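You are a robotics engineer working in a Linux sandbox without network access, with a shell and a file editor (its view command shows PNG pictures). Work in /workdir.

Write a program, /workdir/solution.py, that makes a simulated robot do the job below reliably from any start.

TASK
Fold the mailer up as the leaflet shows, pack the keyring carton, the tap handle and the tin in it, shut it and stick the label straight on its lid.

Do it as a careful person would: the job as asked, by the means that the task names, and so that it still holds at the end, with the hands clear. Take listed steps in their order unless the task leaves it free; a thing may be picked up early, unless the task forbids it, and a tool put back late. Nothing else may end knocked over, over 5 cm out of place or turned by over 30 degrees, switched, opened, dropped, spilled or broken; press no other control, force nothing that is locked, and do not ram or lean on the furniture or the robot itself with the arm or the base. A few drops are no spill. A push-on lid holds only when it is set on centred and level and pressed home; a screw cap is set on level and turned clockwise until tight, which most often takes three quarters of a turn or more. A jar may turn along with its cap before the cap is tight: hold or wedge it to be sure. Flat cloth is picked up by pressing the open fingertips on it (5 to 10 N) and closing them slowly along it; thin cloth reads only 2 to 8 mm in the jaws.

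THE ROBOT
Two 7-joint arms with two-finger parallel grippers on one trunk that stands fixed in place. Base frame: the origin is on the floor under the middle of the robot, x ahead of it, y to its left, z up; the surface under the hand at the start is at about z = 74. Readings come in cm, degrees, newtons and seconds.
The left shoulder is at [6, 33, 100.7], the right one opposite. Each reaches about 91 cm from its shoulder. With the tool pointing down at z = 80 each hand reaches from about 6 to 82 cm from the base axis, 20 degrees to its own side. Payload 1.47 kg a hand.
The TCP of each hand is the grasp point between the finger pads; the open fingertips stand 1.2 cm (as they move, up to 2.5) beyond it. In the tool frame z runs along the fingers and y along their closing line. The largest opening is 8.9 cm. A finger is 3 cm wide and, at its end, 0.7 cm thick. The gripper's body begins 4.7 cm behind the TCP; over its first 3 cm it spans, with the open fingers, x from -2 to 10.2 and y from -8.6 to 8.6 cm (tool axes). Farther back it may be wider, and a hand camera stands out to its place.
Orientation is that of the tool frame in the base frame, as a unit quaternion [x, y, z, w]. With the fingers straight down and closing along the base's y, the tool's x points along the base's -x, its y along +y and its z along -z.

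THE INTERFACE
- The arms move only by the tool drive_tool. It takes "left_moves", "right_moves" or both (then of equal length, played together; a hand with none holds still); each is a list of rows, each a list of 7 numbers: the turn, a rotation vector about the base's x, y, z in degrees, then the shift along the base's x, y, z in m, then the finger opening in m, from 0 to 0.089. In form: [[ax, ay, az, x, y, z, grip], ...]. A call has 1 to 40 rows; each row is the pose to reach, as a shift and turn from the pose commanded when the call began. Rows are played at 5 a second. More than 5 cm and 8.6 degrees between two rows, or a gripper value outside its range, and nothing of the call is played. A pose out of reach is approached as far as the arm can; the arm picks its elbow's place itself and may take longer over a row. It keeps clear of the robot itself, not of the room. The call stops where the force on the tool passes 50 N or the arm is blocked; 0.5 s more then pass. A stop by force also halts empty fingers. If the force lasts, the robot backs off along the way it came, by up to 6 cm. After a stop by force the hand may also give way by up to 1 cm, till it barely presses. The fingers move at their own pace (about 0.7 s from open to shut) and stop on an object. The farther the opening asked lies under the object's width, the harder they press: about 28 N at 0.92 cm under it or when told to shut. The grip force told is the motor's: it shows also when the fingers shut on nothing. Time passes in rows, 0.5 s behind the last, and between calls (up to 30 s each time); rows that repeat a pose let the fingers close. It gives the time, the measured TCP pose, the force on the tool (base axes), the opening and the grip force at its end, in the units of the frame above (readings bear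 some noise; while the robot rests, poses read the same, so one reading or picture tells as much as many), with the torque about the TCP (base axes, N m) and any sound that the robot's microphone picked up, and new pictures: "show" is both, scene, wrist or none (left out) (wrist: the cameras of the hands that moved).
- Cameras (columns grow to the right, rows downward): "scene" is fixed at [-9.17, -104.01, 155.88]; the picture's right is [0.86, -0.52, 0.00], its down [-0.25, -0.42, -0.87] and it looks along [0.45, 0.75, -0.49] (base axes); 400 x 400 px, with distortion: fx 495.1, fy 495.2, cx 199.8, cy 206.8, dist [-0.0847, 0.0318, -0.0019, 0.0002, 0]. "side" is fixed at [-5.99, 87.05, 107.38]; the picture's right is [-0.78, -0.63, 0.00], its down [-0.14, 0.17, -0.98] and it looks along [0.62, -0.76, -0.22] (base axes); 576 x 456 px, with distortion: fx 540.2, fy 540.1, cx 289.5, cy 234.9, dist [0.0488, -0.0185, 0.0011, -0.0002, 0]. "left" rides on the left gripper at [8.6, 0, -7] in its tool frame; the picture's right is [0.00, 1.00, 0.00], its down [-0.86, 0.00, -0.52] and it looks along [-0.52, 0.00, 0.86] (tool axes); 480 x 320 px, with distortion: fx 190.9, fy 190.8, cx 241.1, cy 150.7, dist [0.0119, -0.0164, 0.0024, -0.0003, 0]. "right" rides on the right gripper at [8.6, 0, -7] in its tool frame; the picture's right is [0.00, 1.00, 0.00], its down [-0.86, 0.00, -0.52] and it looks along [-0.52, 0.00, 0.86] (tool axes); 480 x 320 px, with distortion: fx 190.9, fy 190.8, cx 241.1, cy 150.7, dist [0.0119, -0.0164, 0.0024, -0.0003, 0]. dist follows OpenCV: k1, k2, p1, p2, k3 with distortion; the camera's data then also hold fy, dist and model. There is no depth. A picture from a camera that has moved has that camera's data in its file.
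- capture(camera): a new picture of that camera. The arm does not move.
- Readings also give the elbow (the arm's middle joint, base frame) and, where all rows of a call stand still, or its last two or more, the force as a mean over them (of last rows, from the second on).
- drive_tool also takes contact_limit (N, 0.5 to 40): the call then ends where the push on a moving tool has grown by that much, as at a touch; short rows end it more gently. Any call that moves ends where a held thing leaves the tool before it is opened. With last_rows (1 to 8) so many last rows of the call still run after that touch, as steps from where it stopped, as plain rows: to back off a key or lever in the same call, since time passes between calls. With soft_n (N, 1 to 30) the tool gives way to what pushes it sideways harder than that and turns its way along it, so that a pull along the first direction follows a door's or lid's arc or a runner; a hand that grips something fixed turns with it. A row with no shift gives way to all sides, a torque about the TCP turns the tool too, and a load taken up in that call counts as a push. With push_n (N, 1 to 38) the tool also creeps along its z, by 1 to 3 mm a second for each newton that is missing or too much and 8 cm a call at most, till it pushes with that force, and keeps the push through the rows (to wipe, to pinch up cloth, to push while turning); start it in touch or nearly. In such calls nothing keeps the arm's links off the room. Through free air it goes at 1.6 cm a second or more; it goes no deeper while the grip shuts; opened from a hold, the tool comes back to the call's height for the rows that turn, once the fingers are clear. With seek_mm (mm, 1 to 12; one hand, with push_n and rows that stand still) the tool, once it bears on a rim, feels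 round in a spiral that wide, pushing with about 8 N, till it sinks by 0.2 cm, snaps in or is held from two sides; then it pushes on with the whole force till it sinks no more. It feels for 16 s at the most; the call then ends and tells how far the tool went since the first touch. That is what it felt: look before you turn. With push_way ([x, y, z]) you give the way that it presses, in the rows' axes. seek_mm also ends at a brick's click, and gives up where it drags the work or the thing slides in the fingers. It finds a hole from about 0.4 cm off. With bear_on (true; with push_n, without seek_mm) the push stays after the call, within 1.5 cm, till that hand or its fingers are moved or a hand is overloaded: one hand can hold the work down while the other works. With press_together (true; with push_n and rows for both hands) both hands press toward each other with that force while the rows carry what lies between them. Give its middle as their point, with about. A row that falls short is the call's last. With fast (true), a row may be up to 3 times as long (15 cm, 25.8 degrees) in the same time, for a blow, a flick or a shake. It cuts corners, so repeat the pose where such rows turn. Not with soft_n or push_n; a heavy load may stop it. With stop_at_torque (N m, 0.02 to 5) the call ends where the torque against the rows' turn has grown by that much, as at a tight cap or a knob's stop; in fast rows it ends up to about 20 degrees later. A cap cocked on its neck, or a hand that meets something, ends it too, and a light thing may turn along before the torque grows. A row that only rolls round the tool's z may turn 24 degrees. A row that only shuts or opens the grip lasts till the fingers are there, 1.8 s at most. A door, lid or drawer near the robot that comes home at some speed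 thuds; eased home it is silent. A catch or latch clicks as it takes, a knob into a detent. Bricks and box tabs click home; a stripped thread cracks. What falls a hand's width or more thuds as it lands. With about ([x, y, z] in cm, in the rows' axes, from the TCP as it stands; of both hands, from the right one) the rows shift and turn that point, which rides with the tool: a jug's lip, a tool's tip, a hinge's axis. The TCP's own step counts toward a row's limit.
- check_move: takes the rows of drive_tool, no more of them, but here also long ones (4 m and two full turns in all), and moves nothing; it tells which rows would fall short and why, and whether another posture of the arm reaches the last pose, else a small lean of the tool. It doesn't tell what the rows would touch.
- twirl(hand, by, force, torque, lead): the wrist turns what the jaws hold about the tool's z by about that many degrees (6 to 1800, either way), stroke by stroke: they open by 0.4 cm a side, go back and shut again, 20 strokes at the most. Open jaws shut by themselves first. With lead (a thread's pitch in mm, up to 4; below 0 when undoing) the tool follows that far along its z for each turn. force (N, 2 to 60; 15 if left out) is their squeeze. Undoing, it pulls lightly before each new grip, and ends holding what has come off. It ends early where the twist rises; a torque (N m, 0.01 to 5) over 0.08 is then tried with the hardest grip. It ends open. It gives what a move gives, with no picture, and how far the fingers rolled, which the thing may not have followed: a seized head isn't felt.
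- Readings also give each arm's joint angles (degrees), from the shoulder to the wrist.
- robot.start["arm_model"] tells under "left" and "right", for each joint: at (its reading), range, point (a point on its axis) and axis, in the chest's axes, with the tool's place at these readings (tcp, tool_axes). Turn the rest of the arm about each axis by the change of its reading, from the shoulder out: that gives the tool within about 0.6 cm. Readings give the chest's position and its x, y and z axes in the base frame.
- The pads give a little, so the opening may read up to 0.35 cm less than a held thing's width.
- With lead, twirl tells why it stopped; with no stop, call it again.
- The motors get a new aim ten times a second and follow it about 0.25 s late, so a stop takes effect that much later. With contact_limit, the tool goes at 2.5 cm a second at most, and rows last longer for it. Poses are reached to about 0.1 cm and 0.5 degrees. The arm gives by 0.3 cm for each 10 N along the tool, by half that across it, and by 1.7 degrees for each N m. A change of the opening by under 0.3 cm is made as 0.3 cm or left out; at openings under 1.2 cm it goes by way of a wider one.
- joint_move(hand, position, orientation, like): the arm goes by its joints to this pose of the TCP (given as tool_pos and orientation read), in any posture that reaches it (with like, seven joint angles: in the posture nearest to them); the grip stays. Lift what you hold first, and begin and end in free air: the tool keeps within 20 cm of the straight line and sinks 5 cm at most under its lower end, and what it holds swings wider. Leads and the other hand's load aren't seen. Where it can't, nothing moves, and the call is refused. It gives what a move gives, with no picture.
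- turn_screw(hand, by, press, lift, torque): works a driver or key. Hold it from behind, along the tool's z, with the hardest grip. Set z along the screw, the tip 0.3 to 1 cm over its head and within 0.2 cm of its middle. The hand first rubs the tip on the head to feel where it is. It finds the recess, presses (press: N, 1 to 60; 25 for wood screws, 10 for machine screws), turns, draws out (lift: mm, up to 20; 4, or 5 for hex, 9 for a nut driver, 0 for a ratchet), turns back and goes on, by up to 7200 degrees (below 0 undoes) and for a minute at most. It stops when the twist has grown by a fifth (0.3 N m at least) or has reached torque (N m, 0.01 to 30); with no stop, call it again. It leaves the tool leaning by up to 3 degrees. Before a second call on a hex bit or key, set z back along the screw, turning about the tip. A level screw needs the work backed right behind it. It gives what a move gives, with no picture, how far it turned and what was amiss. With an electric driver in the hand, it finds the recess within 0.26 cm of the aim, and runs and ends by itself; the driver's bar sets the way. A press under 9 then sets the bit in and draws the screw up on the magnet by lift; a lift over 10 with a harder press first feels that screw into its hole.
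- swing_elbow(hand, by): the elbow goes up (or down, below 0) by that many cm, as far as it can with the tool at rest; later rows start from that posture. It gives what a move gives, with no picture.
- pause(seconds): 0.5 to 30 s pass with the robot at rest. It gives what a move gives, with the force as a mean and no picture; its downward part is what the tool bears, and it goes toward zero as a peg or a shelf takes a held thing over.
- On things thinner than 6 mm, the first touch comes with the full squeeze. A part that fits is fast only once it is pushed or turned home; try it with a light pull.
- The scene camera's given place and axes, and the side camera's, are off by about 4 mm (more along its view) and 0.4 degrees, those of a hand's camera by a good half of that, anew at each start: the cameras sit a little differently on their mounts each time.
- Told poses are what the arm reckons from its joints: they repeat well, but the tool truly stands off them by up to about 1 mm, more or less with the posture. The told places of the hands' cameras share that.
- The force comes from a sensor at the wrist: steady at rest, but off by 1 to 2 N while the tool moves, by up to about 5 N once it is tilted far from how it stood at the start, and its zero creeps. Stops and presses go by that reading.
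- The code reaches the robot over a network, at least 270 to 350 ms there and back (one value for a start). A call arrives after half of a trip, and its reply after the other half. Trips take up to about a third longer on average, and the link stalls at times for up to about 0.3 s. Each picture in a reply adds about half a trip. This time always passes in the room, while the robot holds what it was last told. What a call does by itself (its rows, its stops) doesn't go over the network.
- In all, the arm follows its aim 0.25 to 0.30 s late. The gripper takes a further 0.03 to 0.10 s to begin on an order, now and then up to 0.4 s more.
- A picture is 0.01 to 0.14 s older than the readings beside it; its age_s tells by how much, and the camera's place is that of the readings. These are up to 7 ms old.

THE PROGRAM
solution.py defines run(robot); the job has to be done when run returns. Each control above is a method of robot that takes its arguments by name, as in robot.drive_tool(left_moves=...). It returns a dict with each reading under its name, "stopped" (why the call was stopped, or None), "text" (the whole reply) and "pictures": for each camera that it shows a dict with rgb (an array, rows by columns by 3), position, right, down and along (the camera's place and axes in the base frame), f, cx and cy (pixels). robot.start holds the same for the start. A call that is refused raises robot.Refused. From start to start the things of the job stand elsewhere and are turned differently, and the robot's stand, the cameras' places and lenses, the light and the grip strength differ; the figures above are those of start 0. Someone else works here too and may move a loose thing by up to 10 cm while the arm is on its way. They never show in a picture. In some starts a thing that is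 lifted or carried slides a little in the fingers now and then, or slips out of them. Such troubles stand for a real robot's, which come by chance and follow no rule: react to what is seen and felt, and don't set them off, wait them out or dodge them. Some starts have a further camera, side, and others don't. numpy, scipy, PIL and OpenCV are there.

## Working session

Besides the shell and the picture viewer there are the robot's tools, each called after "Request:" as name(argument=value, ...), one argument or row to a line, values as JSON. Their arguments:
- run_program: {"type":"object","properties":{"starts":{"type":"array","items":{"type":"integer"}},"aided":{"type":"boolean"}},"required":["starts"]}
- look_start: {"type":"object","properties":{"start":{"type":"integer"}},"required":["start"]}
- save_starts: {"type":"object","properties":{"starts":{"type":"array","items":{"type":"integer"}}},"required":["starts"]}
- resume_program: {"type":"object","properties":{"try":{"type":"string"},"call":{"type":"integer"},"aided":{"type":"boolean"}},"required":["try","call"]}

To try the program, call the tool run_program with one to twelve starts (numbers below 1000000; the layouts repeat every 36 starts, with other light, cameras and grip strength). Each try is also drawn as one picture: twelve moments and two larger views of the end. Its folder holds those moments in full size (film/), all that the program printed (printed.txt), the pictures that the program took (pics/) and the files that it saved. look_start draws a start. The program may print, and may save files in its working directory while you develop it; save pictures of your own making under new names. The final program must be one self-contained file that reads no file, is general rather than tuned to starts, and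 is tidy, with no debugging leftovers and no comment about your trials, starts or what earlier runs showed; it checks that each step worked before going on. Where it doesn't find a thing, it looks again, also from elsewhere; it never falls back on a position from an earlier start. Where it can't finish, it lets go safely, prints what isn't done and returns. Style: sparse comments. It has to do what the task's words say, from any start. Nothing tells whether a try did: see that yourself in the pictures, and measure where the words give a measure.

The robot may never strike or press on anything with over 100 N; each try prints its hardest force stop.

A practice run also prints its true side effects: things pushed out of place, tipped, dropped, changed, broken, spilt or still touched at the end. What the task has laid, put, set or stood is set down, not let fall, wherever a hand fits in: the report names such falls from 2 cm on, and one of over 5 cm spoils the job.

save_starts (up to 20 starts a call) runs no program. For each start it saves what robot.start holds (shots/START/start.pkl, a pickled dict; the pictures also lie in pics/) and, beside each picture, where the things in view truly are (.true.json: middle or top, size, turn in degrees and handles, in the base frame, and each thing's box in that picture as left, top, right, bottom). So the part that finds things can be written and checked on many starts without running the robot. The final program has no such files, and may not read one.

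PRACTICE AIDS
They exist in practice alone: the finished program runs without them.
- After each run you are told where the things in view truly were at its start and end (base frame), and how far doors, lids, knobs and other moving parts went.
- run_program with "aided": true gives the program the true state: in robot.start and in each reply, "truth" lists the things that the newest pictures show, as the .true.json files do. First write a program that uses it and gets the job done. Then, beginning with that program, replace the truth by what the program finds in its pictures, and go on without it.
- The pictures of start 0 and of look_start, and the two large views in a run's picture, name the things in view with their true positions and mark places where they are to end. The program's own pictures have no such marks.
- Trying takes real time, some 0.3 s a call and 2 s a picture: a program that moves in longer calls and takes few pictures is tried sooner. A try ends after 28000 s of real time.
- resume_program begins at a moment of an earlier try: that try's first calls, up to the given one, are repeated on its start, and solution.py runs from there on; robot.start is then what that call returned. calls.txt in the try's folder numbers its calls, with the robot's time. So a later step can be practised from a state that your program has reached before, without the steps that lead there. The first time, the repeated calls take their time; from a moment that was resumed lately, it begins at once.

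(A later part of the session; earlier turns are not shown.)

```bash
cd /workdir && cat src/e_moves.py
```

```text
from d_eyes import *
from b_arms import *


# Each stage below moves hand s of the arms A about the frame B. In a rehearsal the senses read NaN.

def bounded(value, low, high): return float(np.clip(np.nan_to_num(value), low, high))


def press(A, s, at, force, depth=0.67):
    """Presses down with that force; at(h) is the pose at the height h over the surface."""
    A.go(s, [at(6), at(1.5), at(0.6)], dwell=1)
    A.tare(s)
    A.go(s, [at(-depth)], step=0.25, dwell=1)
    felt = A.force(s)[2]
    if felt < 2:
        raise Trouble('there was nothing to press on')
    A.go(s, [A.shifted(s, -UP * bounded((force - felt) * depth / max(felt, 12 * depth), 0.2 - depth, 1))], dwell=1)


def slide(A, paths, force):
    """Presses on a thing with the shut fingers of one hand or both, and takes it along the hands' paths."""
    for s, path in paths.items():
        away = path[:, :2] - SHOULDER[s]
        F, R = Frame(path[0], bearing(away[0] + away[-1]), path[0, 2]), tool(s, 0, 180, ramp(norm(away).max(), 35, 78, 5, 35))
        press(A, s, lambda h: F.tip([0, 0, h], R, x=-1.5), force, force / 24)
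    A.together({s: [A.shifted(s, point - path[0]) for point in (*path[1:], path[-1])] for s, path in paths.items()})
    for s in paths:
        A.go(s, [A.shifted(s, 2 * UP)])


def hold_base(A, B, s):
    press(A, s, lambda h: B.tip([0, -s * 0.5, CARD + h], tool(s, 45, 90), 4, x=-1.5), 25)


def hold_side(A, B, s):
    press(A, s, lambda h: B.tip([0, s * 18.5, CARD + h], tool(s, 50, 90), 7, x=-1.5), 25)


def hold_front(A, B, s):
    def at(d, grip, out=0, down=0): return B.tip([-HALF_U - out, s * (3.3 + d * sin(45)), 5.2 + d * cos(45) - down], tool(s, 45, 90), grip)
    A.go(s, [at(6, 5, 1), at(0, 5, 1), at(0, 2, 0.2), at(0, 0)], dwell=3)
    if not_within(A.opening(s), 0.12, 1):
        raise Trouble('the front wall is not between the fingers')
    A.go(s, [at(0, 0, 0, 0.5)], dwell=1)


def hold_wall(A, B, s):
    def at(d, grip, out=0): return B.tip([-1.6 - out, s * 8.98, 4.5 + d], tool(s, 0, 0, 20), grip)
    A.go(s, [at(6, 4, 1), at(3.5, 4), at(0, 4), at(0, 2), at(0, 0)], dwell=3)
    if not_within(A.opening(s), 0.3, 2):
        raise Trouble('the side wall is not between the fingers')
    A.go(s, [at(-0.4, 0)], dwell=1)


def pry(A, B, s, spot, way, along, R, grip, push, lift):
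    """One finger raises the card's edge by friction, then the other, still low, takes it over.

    Returns the hand's tilt and pose(shift, lean, yaw) for the low finger, the shift counted from the edge as it lay.
    """
    spot, way, along = (np.array([*p, 0.0]) for p in (spot, way, along))
    span, forward = grip + 0.4, B.R.apply(way)
    x, y = np.copysign(1.5, R.apply([1, 0, 0]) @ way), np.copysign(span / 2, -R.apply([0, 1, 0]) @ along)
    tilt, behind = np.degrees(np.arcsin(lift / span)), -way * span * sin(4)

    def pose(shift, lean, yaw=-4):
        turn = Rot.from_rotvec(np.cross(along, way) * np.radians(yaw)) * Rot.from_rotvec(np.cross(along, UP) * np.radians(lean))
        return B.tip(spot + shift, turn * R, grip, x, y)

    def first(h, gap=0, lean=-1): return pose(behind - way * gap + UP * h, lean, 4)
    A.go(s, [first(4, 0.8), first(1.5, 0.8), first(0.6, 0.8)], dwell=1)
    A.tare(s)
    A.go(s, [first(-0.13, 0.8)], step=0.25, dwell=2)
    sink = bounded((4 - A.force(s)[2]) / 25, -0.15, 0.2)
    A.go(s, [A.shifted(s, -UP * sink)], dwell=7, push_n=push + 1, push_way=forward.tolist())
    spot = spot + B.R.inv().apply(A.pose(s)[0] - first(0)[0])
    A.go(s, [first(0.28)], dwell=1)
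    spot = spot + way * bounded((push + A.force(s) @ forward) / 17, -0.2, 0.35)
    A.go(s, [first(0.28), first(0.28), first(0.38, 0, tilt)], turn=4)
    A.go(s, [pose(UP * 0.38, tilt, 0), pose(UP * 0.38, tilt)])
    return tilt, pose


def lift_front(A, B, s):
    tilt, pose = pry(A, B, s, (-HALF_U - WALL, s * 2), (1, 0), (0, -s), tool(s), 3.6, 9, 0.8)
    def arc(a, back=0): return pose(np.array([WALL * (1 - cos(a)) + ramp(a, 20, 45, 0.05, -0.2) - back, 0, WALL * sin(a) - 0.4]), tilt)
    A.go(s, [arc(a) for a in range(10, 66, 5)], dwell=2)
    A.go(s, [arc(50, 0.5), arc(35, 0.5), arc(25, 1.5)])


def lift_back(A, B, s):
    """Raises the back wall by the front edge of the lid's wing."""
    r, slant = 15.28, 18.7
    tilt, pose = pry(A, B, s, (HALF_U + r, s * 9.9), -ray(s * slant), s * ray(90 + s * slant), tool(s, 0, slant), 2.6, 5.5, 0.9)

    def arc(a, back=0):
        shift = np.array([r * (cos(a) - 1) + back, 0, r * sin(a) - 0.5 - ramp(a, 55, 80, 0, 1)])
        return pose(shift, ramp(a, 10, 45, tilt, -45), ramp(a, 10, 60, -4, -slant))
    A.go(s, [arc(a) for a in np.arange(5, 71, 2.5)], dwell=2)
    A.go(s, [arc(a, 0.5) for a in range(60, 29, -10)] + [arc(25, 2)])


def behind_wing(B, s, a, back=0):
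    lap = ramp(a, 55, 80, 1.5, 2.5) * cos(45)
    r = 15.2 - lap * (a > 90)
    p = [HALF_U + r * cos(a) + 0.14 * sin(a) + back, s * (10 - lap), r * sin(a) - lap * (a <= 90)]
    return B.tip(p, rz(s * ramp(a, 20, 70, 12, 0)) * tool(s, 45), x=1.5)


def fold_back(A, B, s):
    """A crease keeps little more than half of a bend, so the wall goes nearly flat to stand upright afterwards."""
    def low(a, r=6): return B.tip([HALF_U + r * cos(a) + 0.14 * sin(a), s * 5, 0.44 + r * sin(a) - 0.14 * cos(a)], tool(s, 30), x=1.5)
    start = int(np.clip(B.angles['back'] - 12, 15, 60))
    A.go(s, [behind_wing(B, s, start, 2)] + [behind_wing(B, s, a) for a in range(start + 3, 133, 5)] + [behind_wing(B, s, 135)])
    A.go(s, [low(133, 10), low(135, 7)] + [low(a) for a in (140, 145, 150, 155, 160, 164, 166, 168, 170, 172)], dwell=30)
    A.go(s, [low(135, 7), low(133, 10)] + [behind_wing(B, s, a) for a in range(130, 69, -10)])


def square_back(A, B, s):
    start = min(B.angles['back'] - 15, 62)
    A.go(s, [behind_wing(B, s, start, 1)] + [behind_wing(B, s, a) for a in np.linspace(start + 2, 99, 8)], dwell=6)
    A.go(s, [behind_wing(B, s, a) for a in (95, 85, 75)] + [behind_wing(B, s, 68, 1)])


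def fold_front(A, B, s):
    def at(a, back=0):
        r = WALL - 1.2 * (a > 90)
        p = [-HALF_U - r * cos(a) - 0.14 * sin(a) - back, s * 3, 0.14 + r * sin(a) - 0.14 * cos(a) - 1.2 * (a <= 90)]
        return B.tip(p, tool(s, 0, 0, ramp(a, 90, 130, 0, 10)), x=-1.5)
    A.go(s, [at(15, 1.5)] + [at(a) for a in range(15, 136, 5)], dwell=8)
    A.go(s, [at(a) for a in range(125, 59, -10)] + [at(60, 1.5)])


def fold_back_ear(A, B, s):
    def at(u, v, h, swing, lean): return B.tip([HALF_U + u, s * (EAR_V + v), h], rz(s * swing) * tool(s, lean, 90))
    behind = ramp(B.angles['back ear', s], -35, 10, 4.8, 2.8) + ramp(B.angles['back'], 60, 90, 1.2, 0)
    A.go(s, [at(behind, 7, 4.6, -8, 54), at(behind, 3.5, 2.1, -8, 54)])
    A.go(s, [at(0, 3.5, 2.1, -8, 54), at(-1.8, 3.2, 2.1, 8, 55), at(-3, 2.6, 2.1, 35, 56), at(-3.7, 1.2, 2.4, 48, 51),
             at(-3.7, -1, 2.6, 54, 49), at(-2.9, -2.8, 2.6, 59, 49), at(-1.3, -3.4, 2.3, 62, 51)], step=1.2, dwell=5)
    A.go(s, [at(-4, -3.4, 3.5, 58, 49), at(-6, -2.5, 6, 50, 47), at(-8, -1, 11, 30, 42)], step=2)


def fold_front_ear(A, B, s):
    def at(u, v, h=2.4): return B.tip([-HALF_U - u, s * (EAR_V + v), h], tool(s, 25, 0, 5))
    A.go(s, [at(5.5, 3.6, 9), at(5.5, 3.6)])
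    A.go(s, [at(*p) for p in ((1, 3.6), (-1, 3.3), (-2.6, 2.4), (-3.2, 0.6), (-3.5, -1.2), (-3.6, -2.6), (-3.2, -3.4), (-2.4, -3.5))], step=1.1, dwell=3)
    A.go(s, [at(-3.8, -3.2, 3), at(-4.2, -2.8, 6), at(-4.2, -1.5, 9)], step=2)


def side_point(outer, roll, r=INNER):
    """(out, up) from the side's crease to the underside of its inner wall, r along it."""
    return OUTER * ray(outer) + TOP * ray(outer + min(0.7 * roll, 90)) + r * ray(outer + roll) + 0.14 * ray(outer + roll - 90) + [0, 0.14]


def side_bends(B, s): return B.angles['outer', s], B.angles['top', s] + B.angles['inner', s]


def lift_side(A, B, s):
    full = OUTER + TOP + INNER
    tilt, pose = pry(A, B, s, (1.5, s * (HALF_V + full)), (0, -s), (-1, 0), tool(s, 0, 90), 3.6, 7, 0.8)

    def arc(outer, roll, lean=tilt, yaw=-4):
        out, up = side_point(outer, roll)
        return pose(np.array([0, s * (out - full), up - 0.3]), lean, yaw)
    A.go(s, [arc(*bend) for bend in ((2, 5), (3, 9), (4, 14), (6, 22), (10, 30), (16, 36))], step=0.8)
    A.go(s, [arc(18, 36, -28), arc(18, 36, -28, 0), arc(18, 36, -28, 4)])
    A.go(s, [on_side(B, s, 30, 38, grip=3.6, u=-0.5, pitch=22), on_side(B, s, 42, 40, grip=2.5, u=-1.2, pitch=18)], step=1.2)


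def on_side(B, s, outer, roll, back=0, grip=0, u=-1.4, pitch=16):
    """The fingers push the side's edge, later its face; they turn their broad side to it as it comes up."""
    turn = ramp(outer, 47, 90, 90, 0)
    out, up = side_point(outer, roll) - [0, 2.5] if outer + roll < 90 else side_point(outer, roll, 4.1)
    return B.tip([u, s * (HALF_V + out + back + 1.5 * sin(turn) + 0.4 * cos(turn)), up], tool(s, 0, turn, pitch), grip)


def roll_side(A, B, s):
    """Stands the outer wall up and lays the inner wall over the box."""
    outer, roll = side_bends(B, s)
    if outer + roll > 40:
        A.go(s, [on_side(B, s, min(outer, 47), roll, 2)])
    roll = max(roll, 42)
    A.go(s, [on_side(B, s, a, roll) for a in (52, 62, 72)] + [on_side(B, s, 82, roll, u=-1.2, pitch=13)], step=1.2)
    A.go(s, [on_side(B, s, 90, a, u=-1, pitch=8) for a in np.linspace(roll, 92, 6)], step=1, dwell=2)
    A.go(s, [side_jaw(B, s, *side_point(90, 82, 4.1), grip) for grip in (0, 1.5, 3, 4.5, 6, 7.2)], step=1.5, dwell=3)
    A.go(s, [side_jaw(B, s, -4.5, h, grip) for h, grip in ((5.5, 7.2), (5.5, 7.2), (5.2, 6))], step=0.8)


def side_jaw(B, s, v, h, grip, finger=-1, lean=0):
    """The inner (-1) or the outer finger at (v, h) from the side's crease, all leaning out about that crease."""
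    return B.tip([-0.6, s * (HALF_V + v * cos(lean) + h * sin(lean)), h * cos(lean) - v * sin(lean)], tool(s, lean, 0, 7), grip, y=s * finger * grip / 2)


def right_side(A, B, s):
    """Straddles a rolled side that has sprung back, and stands it up again."""
    lean = float(np.clip(90 - side_bends(B, s)[0], 0, 48))
    A.go(s, [side_jaw(B, s, 1.6, h, 6.3, 1, lean) for h in (11, 8, 6.5, 5.8)], step=1.5)
    A.go(s, [side_jaw(B, s, 0.3, 5.5, 5.5, 1, a) for a in np.linspace(lean, 0, 8)], step=1)


def close_side(A, B, s):
    """Pinches the inner wall down against the outer."""
    A.go(s, [side_jaw(B, s, *place) for place in ((-4.5, 4.8, 5), (-4.3, 4, 4.5), (-3.9, 2.8, 4.1))], step=0.8, dwell=1)
    A.go(s, [side_jaw(B, s, 0.14, 2.8, grip, 1) for grip in (3.5, 3, 2.5, 2, 1.5)])
    for _ in range(5):
        A.go(s, [(*side_jaw(B, s, 0.14, 2.8, 1, 1)[:2], 0)], dwell=6)
        if not A.opening(s) > 1.1:
            break
    if A.opening(s) < 0.6:
        raise Trouble('the side is not between the fingers')
    A.go(s, [A.shifted(s, 0, 2.5), A.shifted(s, 0, 2.5), A.shifted(s, UP * 6.5, 2.5)])


def seat_side(A, B, s):
    def at(h): return B.tip([-0.6, s * 8.6, h], tool(s, 0, 35))
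    A.go(s, [at(9), at(9), at(7.8)])
    A.go(s, [at(6)], step=0.3, dwell=2)
    A.go(s, [A.shifted(s, 3 * UP)])


def over_item(F, item, h, spare=None):
    """The hand holds the item h over the table; with spare, its fingers are that much wider than the item."""
    return *F.tip([0, 0, h + 0.6], tool(1, 0, 0, item.pitch), item.width)[:2], item.width + (spare or -item.squeeze)


def pick_up(A, F, s, item):
    A.go(s, [over_item(F, item, 6, 2), over_item(F, item, 2, 2)])
    if not A.go(s, [over_item(F, item, 0, 2)], step=0.7, contact_limit=6):
        raise Trouble(f'a finger came down on something by the {item.name}')
    A.go(s, [over_item(F, item, 0, 0.3), over_item(F, item, 0)], dwell=3)
    if not_within(A.opening(s) - item.width, 0.4 - item.squeeze, 0.5):
        raise Trouble(f'the {item.name} is not between the fingers')
    A.loaded = True
    A.go(s, [over_item(F, item, 2.5)], step=1.3)


def bring(A, B, s, item, F):
    """Carries the item low over the table to the box's side, and turns it as it is to lie."""
    u, v, _ = B.local(F.o)
    stops = [Frame(B.at([min(u, 16), max(v, 28), 0]), F.yaw), Frame(B.at([0, 28, 0]), F.yaw), Frame(B.at([0, 28, 0]), B.yaw + item.turn)]
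    A.go(s, [over_item(G, item, 2.5) for G in stops], step=2.5, turn=7)


def over_box(B, item, u, v, h, spare=None):
    return *B.tip([item.u + u, v, h + 0.6], tool(1, 0, item.turn, item.pitch or 14), item.width)[:2], item.width + (spare or -item.squeeze)


def stow(A, B, s, item, floor, slid=(0, 0)):
    """Lifts the item over the wall and sets it down on what lies in the box."""
    def at(u, v, *rest): return over_box(B, item, u - slid[0], v - slid[1], *rest)
    A.go(s, [at(-3, 18, 2.8), at(-3, 18, 8.4), at(-0.7, 0, 8.4)], step=2.5)
    for u in (0, 0.6, -0.6):
        A.go(s, [at(u - 0.3, 0, 7.8)])
        A.go(s, [at(u, 0, 5.5), at(u, 0, floor - 0.8)], step=0.6, contact_limit=4)
        if not A.pose(s)[0][2] > at(u, 0, floor + 1)[0][2]:
            break
        A.go(s, [at(u - 0.3, 0, 8.4)])
    else:
        raise Trouble(f'the {item.name} does not go down into the box')
    A.loaded = False
    A.go(s, [A.shifted(s, 0, item.width + 0.5)], dwell=2)
    A.go(s, [at(u - 0.8, 0, floor + 6, 0.5), at(u - 2, 0, floor + 11, 0.5)])


def put_back(A, B, s, item, F):
    u, v, _ = B.local(A.cmd[s][0])
    if abs(v) < 16:
        A.go(s, [over_box(B, item, *p) for p in ((u - item.u, v, 8.4), (-3, 18, 8.4), (-3, 18, 2.8))], step=2.5)
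    A.go(s, [over_item(F, item, 2.5)], step=2.5)
    A.go(s, [over_item(F, item, -0.5)], step=0.6, contact_limit=4)
    A.loaded = False
    A.go(s, [A.shifted(s, 0, item.width + 2)], dwell=2)


def fold_wing(A, B, s):
    def at(u, v, swing, h=11.8): return B.tip([HALF_U + u, s * (8.22 + v), h], rz(s * swing) * tool(s, 48, 90))
    A.go(s, [at(3, 8, -8, 14), at(3, 4.8, -8)])
    A.go(s, [at(0, 4.8, -8), at(-2.5, 4.4, 8), at(-4.2, 3.2, 30), at(-5, 1.2, 45), at(-4.7, -1.5, 55), at(-3.5, -3.4, 62), at(-1.6, -4.3, 66)], step=1.2, dwell=8)
    A.go(s, [at(-4.5, -4, 62), at(-7, -2.5, 55, 13), at(-9, 1, 45, 16)], step=2)


def fold_flap(A, B, s):
    """Takes the upright flap loosely between the fingers, from the side, and rolls it forward."""
    def at(a, grip, out=0):
        r = 3.6 + out * cos(75)
        p = [HALF_U - 0.4 - r * sin(a), s * (4.5 + out * sin(75)), CARD / 2 + WALL + LID + r * cos(a)]
        return B.tip(p, ry(-a) * tool(s, 75, 270), grip)
    A.go(s, [at(0, 5, 5), at(0, 5), at(0, 1.5), at(0, 0.7)], dwell=2)
    A.go(s, [at(a, 0.7) for a in range(8, 97, 8)], dwell=5)
    A.go(s, [at(85, 0.7), at(70, 0.7), at(55, 0.7), at(55, 3), at(55, 3), at(55, 3, 4)])


def lid_point(lid, r, gap=0):
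    """(u, h) of a point r along the lid, on its outer side."""
    return np.array([HALF_U, CARD / 2 + WALL]) + r * ray(90 + lid) + gap * ray(lid)


def back_up(A, B, s):
    """Stands behind the box, which would slide away under the push on its flap."""
    def at(u): return B.tip([HALF_U + u, s * 3, 4.2], rz(-s * 14) * tool(s, 50, 0, -18))
    A.go(s, [backed(at(3.5), 8), at(3.5), at(1.4)], dwell=1)


def tuck_flap(A, B, s):
    """Bends the flap under the lid and leads its edge in behind the front wall."""
    def at(lid, flap, up=0):
        u, h = lid_point(lid, LID) + FLAP * ray(90 + lid + flap) + 0.14 * ray(lid + flap) - 1.7 * ray(90 + max(lid + flap, 94))
        return B.tip([u, -s * 2.6, h + up], tool(s, 12, 0, 4), x=-1.5)

    def check(least):
        if -A.force(s) @ B.R.apply([1, 0, 0]) < least:
            raise Trouble('the finger has lost the flap')
    lid, flap = B.angles['lid'], B.angles['flap']
    bent = float(np.clip(lid + 25, 29, 48))
    A.go(s, [at(lid, flap, 4), at(lid, flap, 1)], dwell=1)
    A.tare(s)
    A.go(s, [at(lid + (bent - lid) * t ** 1.8, flap + (120 - flap) * t) for t in np.linspace(0, 1, 7)], step=1, dwell=2)
    check(1)
    A.go(s, [at(*bend) for bend in ((38, 126), (45, 130), (50, 131), (56, 131), (62, 128), (66, 124)) if bend[0] > bent], step=0.8, dwell=4)
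    check(2.5)


def on_lid(B, s, lid, gap=0.5):
    u, h = lid_point(lid, 6.5, gap)
    return B.tip([u, s * 5.5, h], rz(-s * 14) * tool(s, 55, 0, -18), x=1.5)


def catch_lid(A, B, s):
    A.go(s, [A.shifted(s, B.R.apply([1, s * 0.5, 0])), A.shifted(s, B.R.apply([0.5, s * 2, 5])), on_lid(B, s, 56, 2)])
    A.go(s, [on_lid(B, s, lid) for lid in (56, 60, 64)], step=0.8)


def leave_flap(A, B, s):
    A.go(s, [A.shifted(s, B.R.apply(d)) for d in ([-1, 0, 0.5], [-2, s, 2], [-5, s * 8, 7])], step=1.5)


def press_lid(A, B, s):
    A.go(s, [on_lid(B, s, lid) for lid in (70, 76, 82, 88, 92, 95)], step=0.8, dwell=5)
    A.go(s, [A.shifted(s, 4 * UP)])


def label_grip(F, swing, slope, v=0, h=0, grip=0, u=0):
    """The right hand lies on its side and holds the label's near right corner."""
    return F.tip([u - 0.1 - 3 * cos(swing), v - 2.6, h], rx(-slope) * rz(-swing) * tool(-1, 90, 180), grip, x=-1.5)


def peel_label(A, F, s, swing):
    def at(*place): return label_grip(F, swing, *place)
    A.go(s, [at(30, -8, 8, 2.4, -8 * sin(swing)), at(14, -6, 1.5, 2.4, -6 * sin(swing)), at(14, 0, 0.1, 2.4)], dwell=1)
    A.go(s, [at(14, 0, 0.1, 1), at(14, 0, 0.1)], dwell=3)
    A.go(s, [at(*p) for p in ((25, 0.1, 0.5), (35, 0.3, 1), (45, 0.7, 1.8), (45, 1.4, 3), (45, 2.2, 4.4), (45, 2.5, 7))], step=0.4, turn=3)
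    A.go(s, [at(45, 0, 12, 0, -3)])


def lay_label(A, F, s, swing):
    def at(*place): return label_grip(F, swing, *place)
    A.go(s, [at(45, 1.5, 12), at(45, 1.5, 8)], step=3, turn=6, dwell=2)
    A.go(s, [at(*p) for p in ((45, 1.8, 5.5), (45, 1.4, 4.5), (43, 0.8, 3.2), (40, 0.4, 2.2), (36, 0.2, 1.5), (33, 0.15, 1.1))], step=0.5, dwell=1)


def pin_label(A, F, s):
    A.go(s, [F.tip([0, v, h], tool(s, 40, 270), x=1.5) for v, h in ((6, 5), (2.5, 1.5))])
    A.go(s, [F.tip([0, 2.5, h], tool(s, 40, 270), x=1.5) for h in (0.5, -0.5)], step=1, dwell=2)


def leave_label(A, F, s, swing):
    def at(*place): return label_grip(F, swing, *place)
    A.go(s, [at(33, 0.42, 1.52, 1.4)], dwell=3)
    A.go(s, [at(33, 0.45 - d, 1.5 + 0.1 * d, 1.4, -0.3 * d) for d in (0.7, 1.5, 3, 6)], step=0.7)


def smooth_label(A, F, s):
    """Presses the label down, from the end that is stuck on to the other."""
    for v in (3.4, 1.7, 0, -1.7, -3.4):
        A.go(s, [F.tip([0, v, h], tool(s), 0) for h in (2.5, 1.2, 0.5, 0.15, -0.2, -0.5, -0.5, -0.5, 2.5)])
```

Request:
run_program(
  starts=[24,60,96,132,168],
  aided=true,
)

```text
start 24: the program ran to its end; ended at 178 s after 111 calls; force stops 0; side effects: none; picture: runs/051_start24/film.png
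truly, at the start (base frame, cm): mailer middle [46.1, 0.5, 74.1], turned -88.0 degrees; keyring carton middle [74.3, 19.4, 74.8], turned -31.0 degrees; mailer inside top [46.5, 0.5, 74.3], turned -88.0 degrees; tap handle middle [49.0, 35.2, 74.9], turned 17.0 degrees; tin middle [56.3, 21.4, 74.9], turned 36.0 degrees; label middle [60.1, -34.8, 81.6], turned -126.0 degrees; mailer right wall top middle [46.7, -16.0, 74.1], turned to -0.0 degrees (shut 90.0, open 0.0); mailer right inner wall middle [46.9, -19.6, 74.1], turned to -0.0 degrees (shut 90.0, open 0.0); mailer right outer wall middle [46.6, -12.2, 74.1], turned to -0.0 degrees (shut 90.0, open 0.0); mailer right front ear middle [38.1, -11.1, 74.1], turned to -0.0 degrees (shut 90.0, open 0.0); mailer right back ear middle [54.9, -10.4, 74.1], turned to 0.0 degrees (shut 90.0, open 0.0); mailer left inner wall middle [45.3, 20.6, 74.1], turned to -0.0 degrees (shut 90.0, open 0.0); mailer left wall top middle [45.4, 17.0, 74.1], turned to -0.0 degrees (shut 90.0, open 0.0); mailer left outer wall middle [45.6, 13.2, 74.1], turned to -0.0 degrees (shut 90.0, open 0.0); mailer left front ear middle [37.2, 11.4, 74.1], turned to -0.0 degrees (shut 90.0, open 0.0); mailer front wall middle [37.6, 0.2, 74.1], turned to -0.0 degrees (shut 90.0, open 0.0)
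truly, at the end (base frame, cm): mailer middle [48.1, 0.7, 74.2], turned -100.0 degrees; keyring carton middle [74.3, 19.4, 74.8], turned -31.0 degrees; mailer inside top [48.4, 0.7, 74.3], turned -100.0 degrees; tap handle middle [49.0, 35.2, 74.9], turned 17.0 degrees; tin middle [59.4, 20.8, 74.9], turned 34.0 degrees; label middle [60.1, -34.8, 81.6], turned -126.0 degrees; mailer left outer wall middle [50.3, 13.3, 74.2], turned to -0.0 degrees (shut 90.0, open 0.0); mailer right outer wall middle [45.9, -11.8, 74.2], turned to 0.0 degrees (shut 90.0, open 0.0); mailer right front ear middle [37.8, -8.9, 74.2], turned to 0.2 degrees (shut 90.0, open 0.0); mailer left wall top middle [50.9, 17.0, 74.2], turned to 0.5 degrees (shut 90.0, open 0.0); mailer right wall top middle [45.2, -15.5, 74.2], turned to 0.5 degrees (shut 90.0, open 0.0); mailer left back ear middle [58.3, 10.4, 74.2], turned to 0.1 degrees (shut 90.0, open 0.0); mailer left front ear middle [41.7, 13.3, 74.2], turned to 0.2 degrees (shut 90.0, open 0.0); mailer left inner wall middle [51.5, 20.6, 74.2], turned to 0.0 degrees (shut 90.0, open 0.0); mailer right inner wall middle [44.6, -19.1, 74.2], turned to 0.0 degrees (shut 90.0, open 0.0); mailer right back ear middle [54.4, -11.8, 74.2], turned to 0.2 degrees (shut 90.0, open 0.0)
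truly, parts that move: mailer right wall top turns from 90 (shut) to 0 (open) degrees: -0 at the start, -0 to 0.6 on the way, 0.5 at the end; mailer right inner wall turns from 90 (shut) to 0 (open) degrees: -0 at the start, -0 to -0 on the way, 0 at the end; mailer right outer wall turns from 90 (shut) to 0 (open) degrees: -0 at the start, -0.1 to -0 on the way, 0 at the end; mailer right front ear turns from 90 (shut) to 0 (open) degrees: -0 at the start, -0 to 0.2 on the way, 0.2 at the end; mailer right back ear turns from 90 (shut) to 0 (open) degrees: 0 at the start, 0 to 0.2 on the way, 0.2 at the end; mailer left inner wall turns from 90 (shut) to 0 (open) degrees: -0 at the start, -0 to 0.1 on the way, 0 at the end; mailer left wall top turns from 90 (shut) to 0 (open) degrees: -0 at the start, -0 to 0.9 on the way, 0.5 at the end; mailer left outer wall turns from 90 (shut) to 0 (open) degrees: -0 at the start, -0.1 to 0.1 on the way, -0 at the end
174 RES {'roll': 90, 'pitch': 25, 'x': 0} pressed [0.0, -0.0, -0.0] got 0.49 [-0.1, -0.1] [[-2.0, 1.0, 8.0], [-2.0, -3.0, 10.0]] [[-4.0, 3.0, 9.0], [3.0, -3.0, 10.0]]

start 60: the program ran to its end; ended at 158 s after 103 calls; force stops 0; side effects: none; picture: runs/051_start60/film.png
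truly, at the start (base frame, cm): mailer middle [46.1, 0.5, 74.1], turned -88.0 degrees; keyring carton middle [74.3, 19.4, 74.8], turned -31.0 degrees; mailer inside top [46.5, 0.5, 74.3], turned -88.0 degrees; tap handle middle [49.0, 35.2, 74.9], turned 17.0 degrees; tin middle [56.3, 21.4, 74.9], turned 36.0 degrees; label middle [60.1, -34.8, 81.6], turned -126.0 degrees; mailer right outer wall middle [46.6, -12.2, 74.1], turned to -0.0 degrees (shut 90.0, open 0.0); mailer right wall top middle [46.7, -16.0, 74.1], turned to -0.0 degrees (shut 90.0, open 0.0); mailer right front ear middle [38.1, -11.1, 74.1], turned to -0.0 degrees (shut 90.0, open 0.0); mailer right back ear middle [54.9, -10.4, 74.1], turned to 0.0 degrees (shut 90.0, open 0.0); mailer right inner wall middle [46.9, -19.6, 74.1], turned to -0.0 degrees (shut 90.0, open 0.0); mailer front wall middle [37.6, 0.2, 74.1], turned to -0.0 degrees (shut 90.0, open 0.0); mailer back wall middle [54.6, 0.8, 74.1], turned to -0.0 degrees (shut 90.0, open 0.0); mailer right lid wing middle [63.4, -9.5, 74.1], turned to 0.0 degrees (shut 90.0, open 0.0); mailer lid middle [63.0, 1.2, 74.1], turned to -0.0 degrees (shut 90.0, open 0.0); mailer left front ear middle [37.2, 11.4, 74.1], turned to -0.0 degrees (shut 90.0, open 0.0)
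truly, at the end (base frame, cm): mailer middle [48.5, 0.5, 74.2], turned -92.0 degrees; keyring carton middle [74.3, 19.4, 74.8], turned -31.0 degrees; mailer inside top [48.9, 0.5, 74.3], turned -92.0 degrees; tap handle middle [49.0, 35.2, 74.9], turned 17.0 degrees; tin middle [56.9, 21.3, 74.9], turned 39.0 degrees; label middle [60.1, -34.8, 81.6], turned -126.0 degrees; mailer right outer wall middle [48.1, -12.2, 74.2], turned to -0.0 degrees (shut 90.0, open 0.0); mailer left outer wall middle [48.9, 13.3, 74.2], turned to -0.0 degrees (shut 90.0, open 0.0); mailer left back ear middle [57.3, 11.5, 74.2], turned to 0.0 degrees (shut 90.0, open 0.0); mailer right front ear middle [39.8, -10.5, 74.2], turned to 0.1 degrees (shut 90.0, open 0.0); mailer left wall top middle [49.0, 17.0, 74.2], turned to 0.7 degrees (shut 90.0, open 0.0); mailer right wall top middle [48.0, -15.9, 74.2], turned to 0.8 degrees (shut 90.0, open 0.0); mailer right back ear middle [56.6, -11.0, 74.2], turned to 0.3 degrees (shut 90.0, open 0.0); mailer left inner wall middle [49.1, 20.6, 74.2], turned to 0.1 degrees (shut 90.0, open 0.0); mailer right inner wall middle [47.9, -19.6, 74.2], turned to 0.1 degrees (shut 90.0, open 0.0); mailer left front ear middle [40.5, 12.1, 74.2], turned to 0.2 degrees (shut 90.0, open 0.0)
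truly, parts that move: mailer right outer wall turns from 90 (shut) to 0 (open) degrees: -0 at the start, -0.1 to -0 on the way, -0 at the end; mailer right wall top turns from 90 (shut) to 0 (open) degrees: -0 at the start, -0 to 0.9 on the way, 0.8 at the end; mailer right front ear turns from 90 (shut) to 0 (open) degrees: -0 at the start, -0 to 0.1 on the way, 0.1 at the end; mailer right back ear turns from 90 (shut) to 0 (open) degrees: 0 at the start, 0 to 0.3 on the way, 0.3 at the end; mailer right inner wall turns from 90 (shut) to 0 (open) degrees: -0 at the start, -0 to 0.1 on the way, 0.1 at the end; mailer front wall turns from 90 (shut) to 0 (open) degrees: -0 at the start, -0 to 0.2 on the way, 0.2 at the end; mailer back wall turns from 90 (shut) to 0 (open) degrees: -0 at the start, -0 to -0 on the way, -0 at the end; mailer right lid wing turns from 90 (shut) to 0 (open) degrees: 0 at the start, 0 to 0 on the way, 0 at the end
154 RES {'pitch': 0, 'x': 0, 'grip': 6, 'follow': 1} pressed [0.0, 0.0, 0.3] got 0.54 [-0.2, -0.3] [[-2.0, 1.0, 8.0], [-4.0, -2.0, 10.0]] [[-5.0, 1.0, 11.0], [3.0, -1.0, 7.0]]

start 96: the program ran to its end; ended at 34 s after 20 calls; force stops 1, the hardest at 50 N; side effects: none; picture: runs/051_start96/film.png
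truly, at the start (base frame, cm): mailer middle [46.1, 0.5, 74.1], turned -88.0 degrees; keyring carton middle [74.3, 19.4, 74.8], turned -31.0 degrees; mailer inside top [46.5, 0.5, 74.3], turned -88.0 degrees; tap handle middle [49.0, 35.2, 74.9], turned 17.0 degrees; tin middle [56.3, 21.4, 74.9], turned 36.0 degrees; label middle [60.1, -34.8, 81.6], turned -126.0 degrees; mailer left inner wall middle [45.3, 20.6, 74.1], turned to -0.0 degrees (shut 90.0, open 0.0); mailer left wall top middle [45.4, 17.0, 74.1], turned to -0.0 degrees (shut 90.0, open 0.0); mailer right front ear middle [38.1, -11.1, 74.1], turned to -0.0 degrees (shut 90.0, open 0.0); mailer left outer wall middle [45.6, 13.2, 74.1], turned to -0.0 degrees (shut 90.0, open 0.0); mailer front wall middle [37.6, 0.2, 74.1], turned to -0.0 degrees (shut 90.0, open 0.0); mailer right outer wall middle [46.6, -12.2, 74.1], turned to -0.0 degrees (shut 90.0, open 0.0); mailer left front ear middle [37.2, 11.4, 74.1], turned to -0.0 degrees (shut 90.0, open 0.0); mailer right wall top middle [46.7, -16.0, 74.1], turned to -0.0 degrees (shut 90.0, open 0.0); mailer right inner wall middle [46.9, -19.6, 74.1], turned to -0.0 degrees (shut 90.0, open 0.0); mailer left back ear middle [54.0, 12.1, 74.1], turned to 0.0 degrees (shut 90.0, open 0.0)
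truly, at the end (base frame, cm): mailer middle [46.1, 0.5, 74.2], turned -88.0 degrees; keyring carton middle [74.3, 19.4, 74.8], turned -31.0 degrees; mailer inside top [46.5, 0.5, 74.3], turned -88.0 degrees; tap handle middle [49.0, 35.2, 74.9], turned 17.0 degrees; tin middle [56.3, 21.4, 74.9], turned 36.0 degrees; label middle [60.1, -34.8, 81.6], turned -126.0 degrees; mailer left outer wall middle [45.6, 13.2, 74.2], turned to 0.1 degrees (shut 90.0, open 0.0); mailer back wall middle [54.7, 0.8, 74.2], turned to 0.0 degrees (shut 90.0, open 0.0); mailer left front ear middle [37.3, 11.4, 74.2], turned to 0.0 degrees (shut 90.0, open 0.0); mailer right outer wall middle [46.6, -12.2, 74.2], turned to 0.0 degrees (shut 90.0, open 0.0); mailer right back ear middle [55.0, -10.4, 74.2], turned to 0.0 degrees (shut 90.0, open 0.0); mailer front wall middle [37.6, 0.2, 74.2], turned to 0.0 degrees (shut 90.0, open 0.0); mailer left wall top middle [45.5, 17.0, 74.2], turned to -0.0 degrees (shut 90.0, open 0.0); mailer left back ear middle [54.1, 12.1, 74.2], turned to 0.1 degrees (shut 90.0, open 0.0); mailer right front ear middle [38.2, -11.1, 74.2], turned to 0.0 degrees (shut 90.0, open 0.0); mailer right wall top middle [46.8, -16.0, 74.2], turned to -0.0 degrees (shut 90.0, open 0.0)
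truly, parts that move: mailer left inner wall turns from 90 (shut) to 0 (open) degrees: -0 at the start, -0 to -0 on the way, -0 at the end; mailer left wall top turns from 90 (shut) to 0 (open) degrees: -0 at the start, -0 to -0 on the way, -0 at the end; mailer right front ear turns from 90 (shut) to 0 (open) degrees: -0 at the start, -0 to -0 on the way, 0 at the end; mailer left outer wall turns from 90 (shut) to 0 (open) degrees: -0 at the start, -0 to 0.1 on the way, 0.1 at the end; mailer front wall turns from 90 (shut) to 0 (open) degrees: -0 at the start, -0 to -0 on the way, 0 at the end; mailer right outer wall turns from 90 (shut) to 0 (open) degrees: -0 at the start, -0 to -0 on the way, 0 at the end; mailer left front ear turns from 90 (shut) to 0 (open) degrees: -0 at the start, -0 to -0 on the way, 0 at the end; mailer right wall top turns from 90 (shut) to 0 (open) degrees: -0 at the start, -0 to -0 on the way, -0 at the end
<run_path>.Trouble: stopped in row 3 (left hand): the arm was blocked (hand on the other arm); the commanded pose is now the measured one

start 132: the program ran to its end; ended at 157 s after 103 calls; force stops 0; side effects: none; picture: runs/051_start132/film.png
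truly, at the start (base frame, cm): mailer middle [46.1, 0.5, 74.1], turned -88.0 degrees; keyring carton middle [74.3, 19.4, 74.8], turned -31.0 degrees; mailer inside top [46.5, 0.5, 74.3], turned -88.0 degrees; tap handle middle [49.0, 35.2, 74.9], turned 17.0 degrees; tin middle [56.3, 21.4, 74.9], turned 36.0 degrees; label middle [60.1, -34.8, 81.6], turned -126.0 degrees; mailer right inner wall middle [46.9, -19.6, 74.1], turned to -0.0 degrees (shut 90.0, open 0.0); mailer right back ear middle [54.9, -10.4, 74.1], turned to 0.0 degrees (shut 90.0, open 0.0); mailer right wall top middle [46.7, -16.0, 74.1], turned to -0.0 degrees (shut 90.0, open 0.0); label feeder middle [65.0, -38.4, 77.7], turned -126.0 degrees; mailer right lid wing middle [63.4, -9.5, 74.1], turned to 0.0 degrees (shut 90.0, open 0.0); mailer right outer wall middle [46.6, -12.2, 74.1], turned to -0.0 degrees (shut 90.0, open 0.0); mailer right front ear middle [38.1, -11.1, 74.1], turned to -0.0 degrees (shut 90.0, open 0.0); mailer back wall middle [54.6, 0.8, 74.1], turned to -0.0 degrees (shut 90.0, open 0.0); mailer lid middle [63.0, 1.2, 74.1], turned to -0.0 degrees (shut 90.0, open 0.0); mailer left inner wall middle [45.3, 20.6, 74.1], turned to -0.0 degrees (shut 90.0, open 0.0)
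truly, at the end (base frame, cm): mailer middle [48.9, 1.0, 74.2], turned -93.0 degrees; keyring carton middle [74.3, 19.4, 74.8], turned -31.0 degrees; mailer inside top [49.3, 1.0, 74.3], turned -93.0 degrees; tap handle middle [49.0, 35.2, 74.9], turned 17.0 degrees; tin middle [59.7, 21.1, 74.9], turned 35.0 degrees; label middle [60.1, -34.8, 81.6], turned -126.0 degrees; mailer right inner wall middle [47.8, -19.1, 74.2], turned to 0.1 degrees (shut 90.0, open 0.0); mailer left inner wall middle [50.0, 21.1, 74.2], turned to 0.2 degrees (shut 90.0, open 0.0); mailer left wall top middle [49.8, 17.5, 74.2], turned to -0.2 degrees (shut 90.0, open 0.0); mailer right wall top middle [48.0, -15.4, 74.2], turned to -0.1 degrees (shut 90.0, open 0.0); mailer left outer wall middle [49.6, 13.8, 74.2], turned to 0.0 degrees (shut 90.0, open 0.0); mailer right outer wall middle [48.2, -11.7, 74.2], turned to 0.0 degrees (shut 90.0, open 0.0); mailer left back ear middle [57.9, 11.8, 74.2], turned to 0.2 degrees (shut 90.0, open 0.0); mailer right front ear middle [39.9, -9.8, 74.2], turned to 0.2 degrees (shut 90.0, open 0.0); mailer right back ear middle [56.7, -10.7, 74.2], turned to 0.2 degrees (shut 90.0, open 0.0); mailer left front ear middle [41.1, 12.7, 74.2], turned to 0.1 degrees (shut 90.0, open 0.0)
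truly, parts that move: mailer right inner wall turns from 90 (shut) to 0 (open) degrees: -0 at the start, -0 to 0.2 on the way, 0.1 at the end; mailer right back ear turns from 90 (shut) to 0 (open) degrees: 0 at the start, 0 to 0.2 on the way, 0.2 at the end; mailer right wall top turns from 90 (shut) to 0 (open) degrees: -0 at the start, -0.2 to 0.1 on the way, -0.1 at the end; mailer right lid wing turns from 90 (shut) to 0 (open) degrees: 0 at the start, 0 to 0 on the way, 0 at the end; mailer right outer wall turns from 90 (shut) to 0 (open) degrees: -0 at the start, -0 to 0.2 on the way, 0 at the end; mailer right front ear turns from 90 (shut) to 0 (open) degrees: -0 at the start, -0 to 0.2 on the way, 0.2 at the end; mailer back wall turns from 90 (shut) to 0 (open) degrees: -0 at the start, -0 to -0 on the way, 0 at the end; mailer lid turns from 90 (shut) to 0 (open) degrees: -0 at the start, -0 to -0 on the way, 0 at the end
153 RES {'r': 19} pressed [0.0, 0.0, 0.0] got 0.69 [0.7, 0.1] [[-2.0, 0.0, 8.0], [-2.0, -2.0, 8.0]] [[-4.0, 1.0, 10.0], [3.0, 0.0, 7.0]]

start 168: the program ran to its end; ended at 151 s after 103 calls; force stops 0; side effects: none; picture: runs/051_start168/film.png
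truly, at the start (base frame, cm): mailer middle [46.1, 0.5, 74.1], turned -88.0 degrees; keyring carton middle [74.3, 19.4, 74.8], turned -31.0 degrees; mailer inside top [46.5, 0.5, 74.3], turned -88.0 degrees; tap handle middle [49.0, 35.2, 74.9], turned 17.0 degrees; tin middle [56.3, 21.4, 74.9], turned 36.0 degrees; label middle [60.1, -34.8, 81.6], turned -126.0 degrees; mailer right wall top middle [46.7, -16.0, 74.1], turned to -0.0 degrees (shut 90.0, open 0.0); mailer right outer wall middle [46.6, -12.2, 74.1], turned to -0.0 degrees (shut 90.0, open 0.0); mailer right inner wall middle [46.9, -19.6, 74.1], turned to -0.0 degrees (shut 90.0, open 0.0); mailer right front ear middle [38.1, -11.1, 74.1], turned to -0.0 degrees (shut 90.0, open 0.0); mailer right back ear middle [54.9, -10.4, 74.1], turned to 0.0 degrees (shut 90.0, open 0.0); mailer front wall middle [37.6, 0.2, 74.1], turned to -0.0 degrees (shut 90.0, open 0.0); mailer back wall middle [54.6, 0.8, 74.1], turned to -0.0 degrees (shut 90.0, open 0.0); mailer right lid wing middle [63.4, -9.5, 74.1], turned to 0.0 degrees (shut 90.0, open 0.0); mailer left inner wall middle [45.3, 20.6, 74.1], turned to -0.0 degrees (shut 90.0, open 0.0); mailer left wall top middle [45.4, 17.0, 74.1], turned to -0.0 degrees (shut 90.0, open 0.0)
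truly, at the end (base frame, cm): mailer middle [48.8, 0.9, 74.2], turned -99.0 degrees; keyring carton middle [74.3, 19.4, 74.8], turned -31.0 degrees; mailer inside top [49.2, 0.8, 74.3], turned -99.0 degrees; tap handle middle [49.0, 35.2, 74.9], turned 17.0 degrees; tin middle [60.3, 20.5, 74.9], turned 42.0 degrees; label middle [60.1, -34.8, 81.6], turned -126.0 degrees; mailer right outer wall middle [46.8, -11.7, 74.2], turned to 0.0 degrees (shut 90.0, open 0.0); mailer left outer wall middle [50.9, 13.5, 74.2], turned to -0.0 degrees (shut 90.0, open 0.0); mailer left back ear middle [58.9, 10.7, 74.2], turned to 0.1 degrees (shut 90.0, open 0.0); mailer right wall top middle [46.2, -15.4, 74.2], turned to 0.2 degrees (shut 90.0, open 0.0); mailer right front ear middle [38.8, -8.9, 74.2], turned to 0.1 degrees (shut 90.0, open 0.0); mailer left wall top middle [51.5, 17.2, 74.2], turned to 0.1 degrees (shut 90.0, open 0.0); mailer right back ear middle [55.4, -11.6, 74.2], turned to 0.1 degrees (shut 90.0, open 0.0); mailer right inner wall middle [45.6, -19.0, 74.2], turned to 0.1 degrees (shut 90.0, open 0.0); mailer left front ear middle [42.3, 13.3, 74.2], turned to 0.1 degrees (shut 90.0, open 0.0); mailer left inner wall middle [52.0, 20.7, 74.2], turned to 0.2 degrees (shut 90.0, open 0.0)
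truly, parts that move: mailer right wall top turns from 90 (shut) to 0 (open) degrees: -0 at the start, -0.2 to 0.2 on the way, 0.2 at the end; mailer right outer wall turns from 90 (shut) to 0 (open) degrees: -0 at the start, -0 to -0 on the way, 0 at the end; mailer right inner wall turns from 90 (shut) to 0 (open) degrees: -0 at the start, -0 to 0.3 on the way, 0.1 at the end; mailer right front ear turns from 90 (shut) to 0 (open) degrees: -0 at the start, -0 to 0.1 on the way, 0.1 at the end; mailer right back ear turns from 90 (shut) to 0 (open) degrees: 0 at the start, 0 to 0.1 on the way, 0.1 at the end; mailer front wall turns from 90 (shut) to 0 (open) degrees: -0 at the start, -0 to 0.1 on the way, 0.1 at the end; mailer back wall turns from 90 (shut) to 0 (open) degrees: -0 at the start, -0 to -0 on the way, -0 at the end; mailer right lid wing turns from 90 (shut) to 0 (open) degrees: 0 at the start, 0 to 0 on the way, 0 at the end
148 RES {'push': 8} pressed [0.1, -0.0, -0.0] got 0.59 [0.3, 0.0] [[-3.0, 1.0, 8.0], [-4.0, -2.0, 10.0]] [[-2.0, 2.0, 8.0], [3.0, -2.0, 9.0]]
```

Request:
resume_program(
  try="runs/050_start71",
  call=292,
  aided=true,
)

```text
start 71: the program ran to its end; ended at 611 s after 17 calls; force stops 0; side effects: so box front is still touched; picture: runs/052_start71/film.png
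truly, at the start (base frame, cm): mailer middle [56.0, -12.9, 74.1], turned -102.0 degrees; keyring carton middle [74.3, 12.4, 74.8], turned -136.0 degrees; mailer inside top [56.4, -13.0, 74.3], turned -102.0 degrees; tap handle middle [55.4, 22.2, 74.9], turned -75.0 degrees; tin middle [46.3, 15.3, 74.9], turned 63.0 degrees; label middle [71.9, -47.3, 81.6], turned -51.0 degrees; mailer left front ear middle [50.1, -0.2, 74.1], turned to -0.0 degrees (shut 90.0, open 0.0); mailer left inner wall middle [60.2, 6.8, 74.1], turned to -0.0 degrees (shut 90.0, open 0.0); mailer left wall top middle [59.4, 3.2, 74.1], turned to -0.0 degrees (shut 90.0, open 0.0); mailer left outer wall middle [58.6, -0.5, 74.1], turned to -0.0 degrees (shut 90.0, open 0.0); mailer right front ear middle [45.5, -22.2, 74.1], turned to -0.0 degrees (shut 90.0, open 0.0); mailer front wall middle [47.7, -11.2, 74.1], turned to 0.0 degrees (shut 90.0, open 0.0); mailer right outer wall middle [53.4, -25.4, 74.1], turned to -0.0 degrees (shut 90.0, open 0.0); mailer right wall top middle [52.6, -29.1, 74.1], turned to -0.0 degrees (shut 90.0, open 0.0); mailer right inner wall middle [51.8, -32.6, 74.1], turned to -0.0 degrees (shut 90.0, open 0.0); mailer left back ear middle [66.5, -3.7, 74.1], turned to 0.0 degrees (shut 90.0, open 0.0)
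truly, at the end (base frame, cm): mailer middle [50.7, -6.6, 74.1], turned -97.0 degrees; keyring carton middle [67.5, 33.9, 74.8], turned -135.0 degrees; mailer inside top [51.1, -6.7, 74.3], turned -97.0 degrees; tap handle middle [61.0, 24.0, 74.9], turned -75.0 degrees; tin middle [46.4, 28.8, 74.9], turned 63.0 degrees; label middle [71.9, -47.3, 81.6], turned -51.0 degrees; mailer right front ear middle [46.7, -15.2, 77.4], turned to 89.5 degrees (shut 90.0, open 0.0); mailer front wall middle [45.5, -6.0, 77.5], turned to 90.0 degrees (shut 90.0, open 0.0); mailer right wall top middle [49.5, -15.6, 80.9], turned to 93.7 degrees (shut 90.0, open 0.0); mailer right inner wall middle [49.6, -15.2, 77.6], turned to 85.7 degrees (shut 90.0, open 0.0); mailer right outer wall middle [49.5, -15.9, 77.6], turned to 89.6 degrees (shut 90.0, open 0.0); mailer right back ear middle [52.4, -15.9, 77.4], turned to 89.5 degrees (shut 90.0, open 0.0); mailer back wall middle [55.8, -7.3, 77.6], turned to 89.9 degrees (shut 90.0, open 0.0); mailer lid middle [55.7, -7.3, 85.9], turned to 0.5 degrees (shut 90.0, open 0.0); mailer right lid wing middle [54.3, -17.9, 85.9], turned to 1.1 degrees (shut 90.0, open 0.0); mailer left front ear middle [48.9, 2.7, 77.4], turned to 89.5 degrees (shut 90.0, open 0.0)
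truly, parts that move: mailer left front ear turns from 90 (shut) to 0 (open) degrees: -0 at the start, -0 to 172 on the way, 89.5 at the end; mailer left inner wall turns from 90 (shut) to 0 (open) degrees: -0 at the start, -0 to 108.9 on the way, 86.5 at the end; mailer left wall top turns from 90 (shut) to 0 (open) degrees: -0 at the start, -0.9 to 97.9 on the way, 92.9 at the end; mailer left outer wall turns from 90 (shut) to 0 (open) degrees: -0 at the start, -0 to 90.4 on the way, 89.6 at the end; mailer right front ear turns from 90 (shut) to 0 (open) degrees: -0 at the start, -0 to 171.3 on the way, 89.5 at the end; mailer front wall turns from 90 (shut) to 0 (open) degrees: 0 at the start, 0 to 131.1 on the way, 90 at the end; mailer right outer wall turns from 90 (shut) to 0 (open) degrees: -0 at the start, -0.6 to 90.4 on the way, 89.6 at the end; mailer right wall top turns from 90 (shut) to 0 (open) degrees: -0 at the start, -0.9 to 97.7 on the way, 93.7 at the end
610 LOOK @50.6,-6.7,353 q0.87 LOW=90?
```

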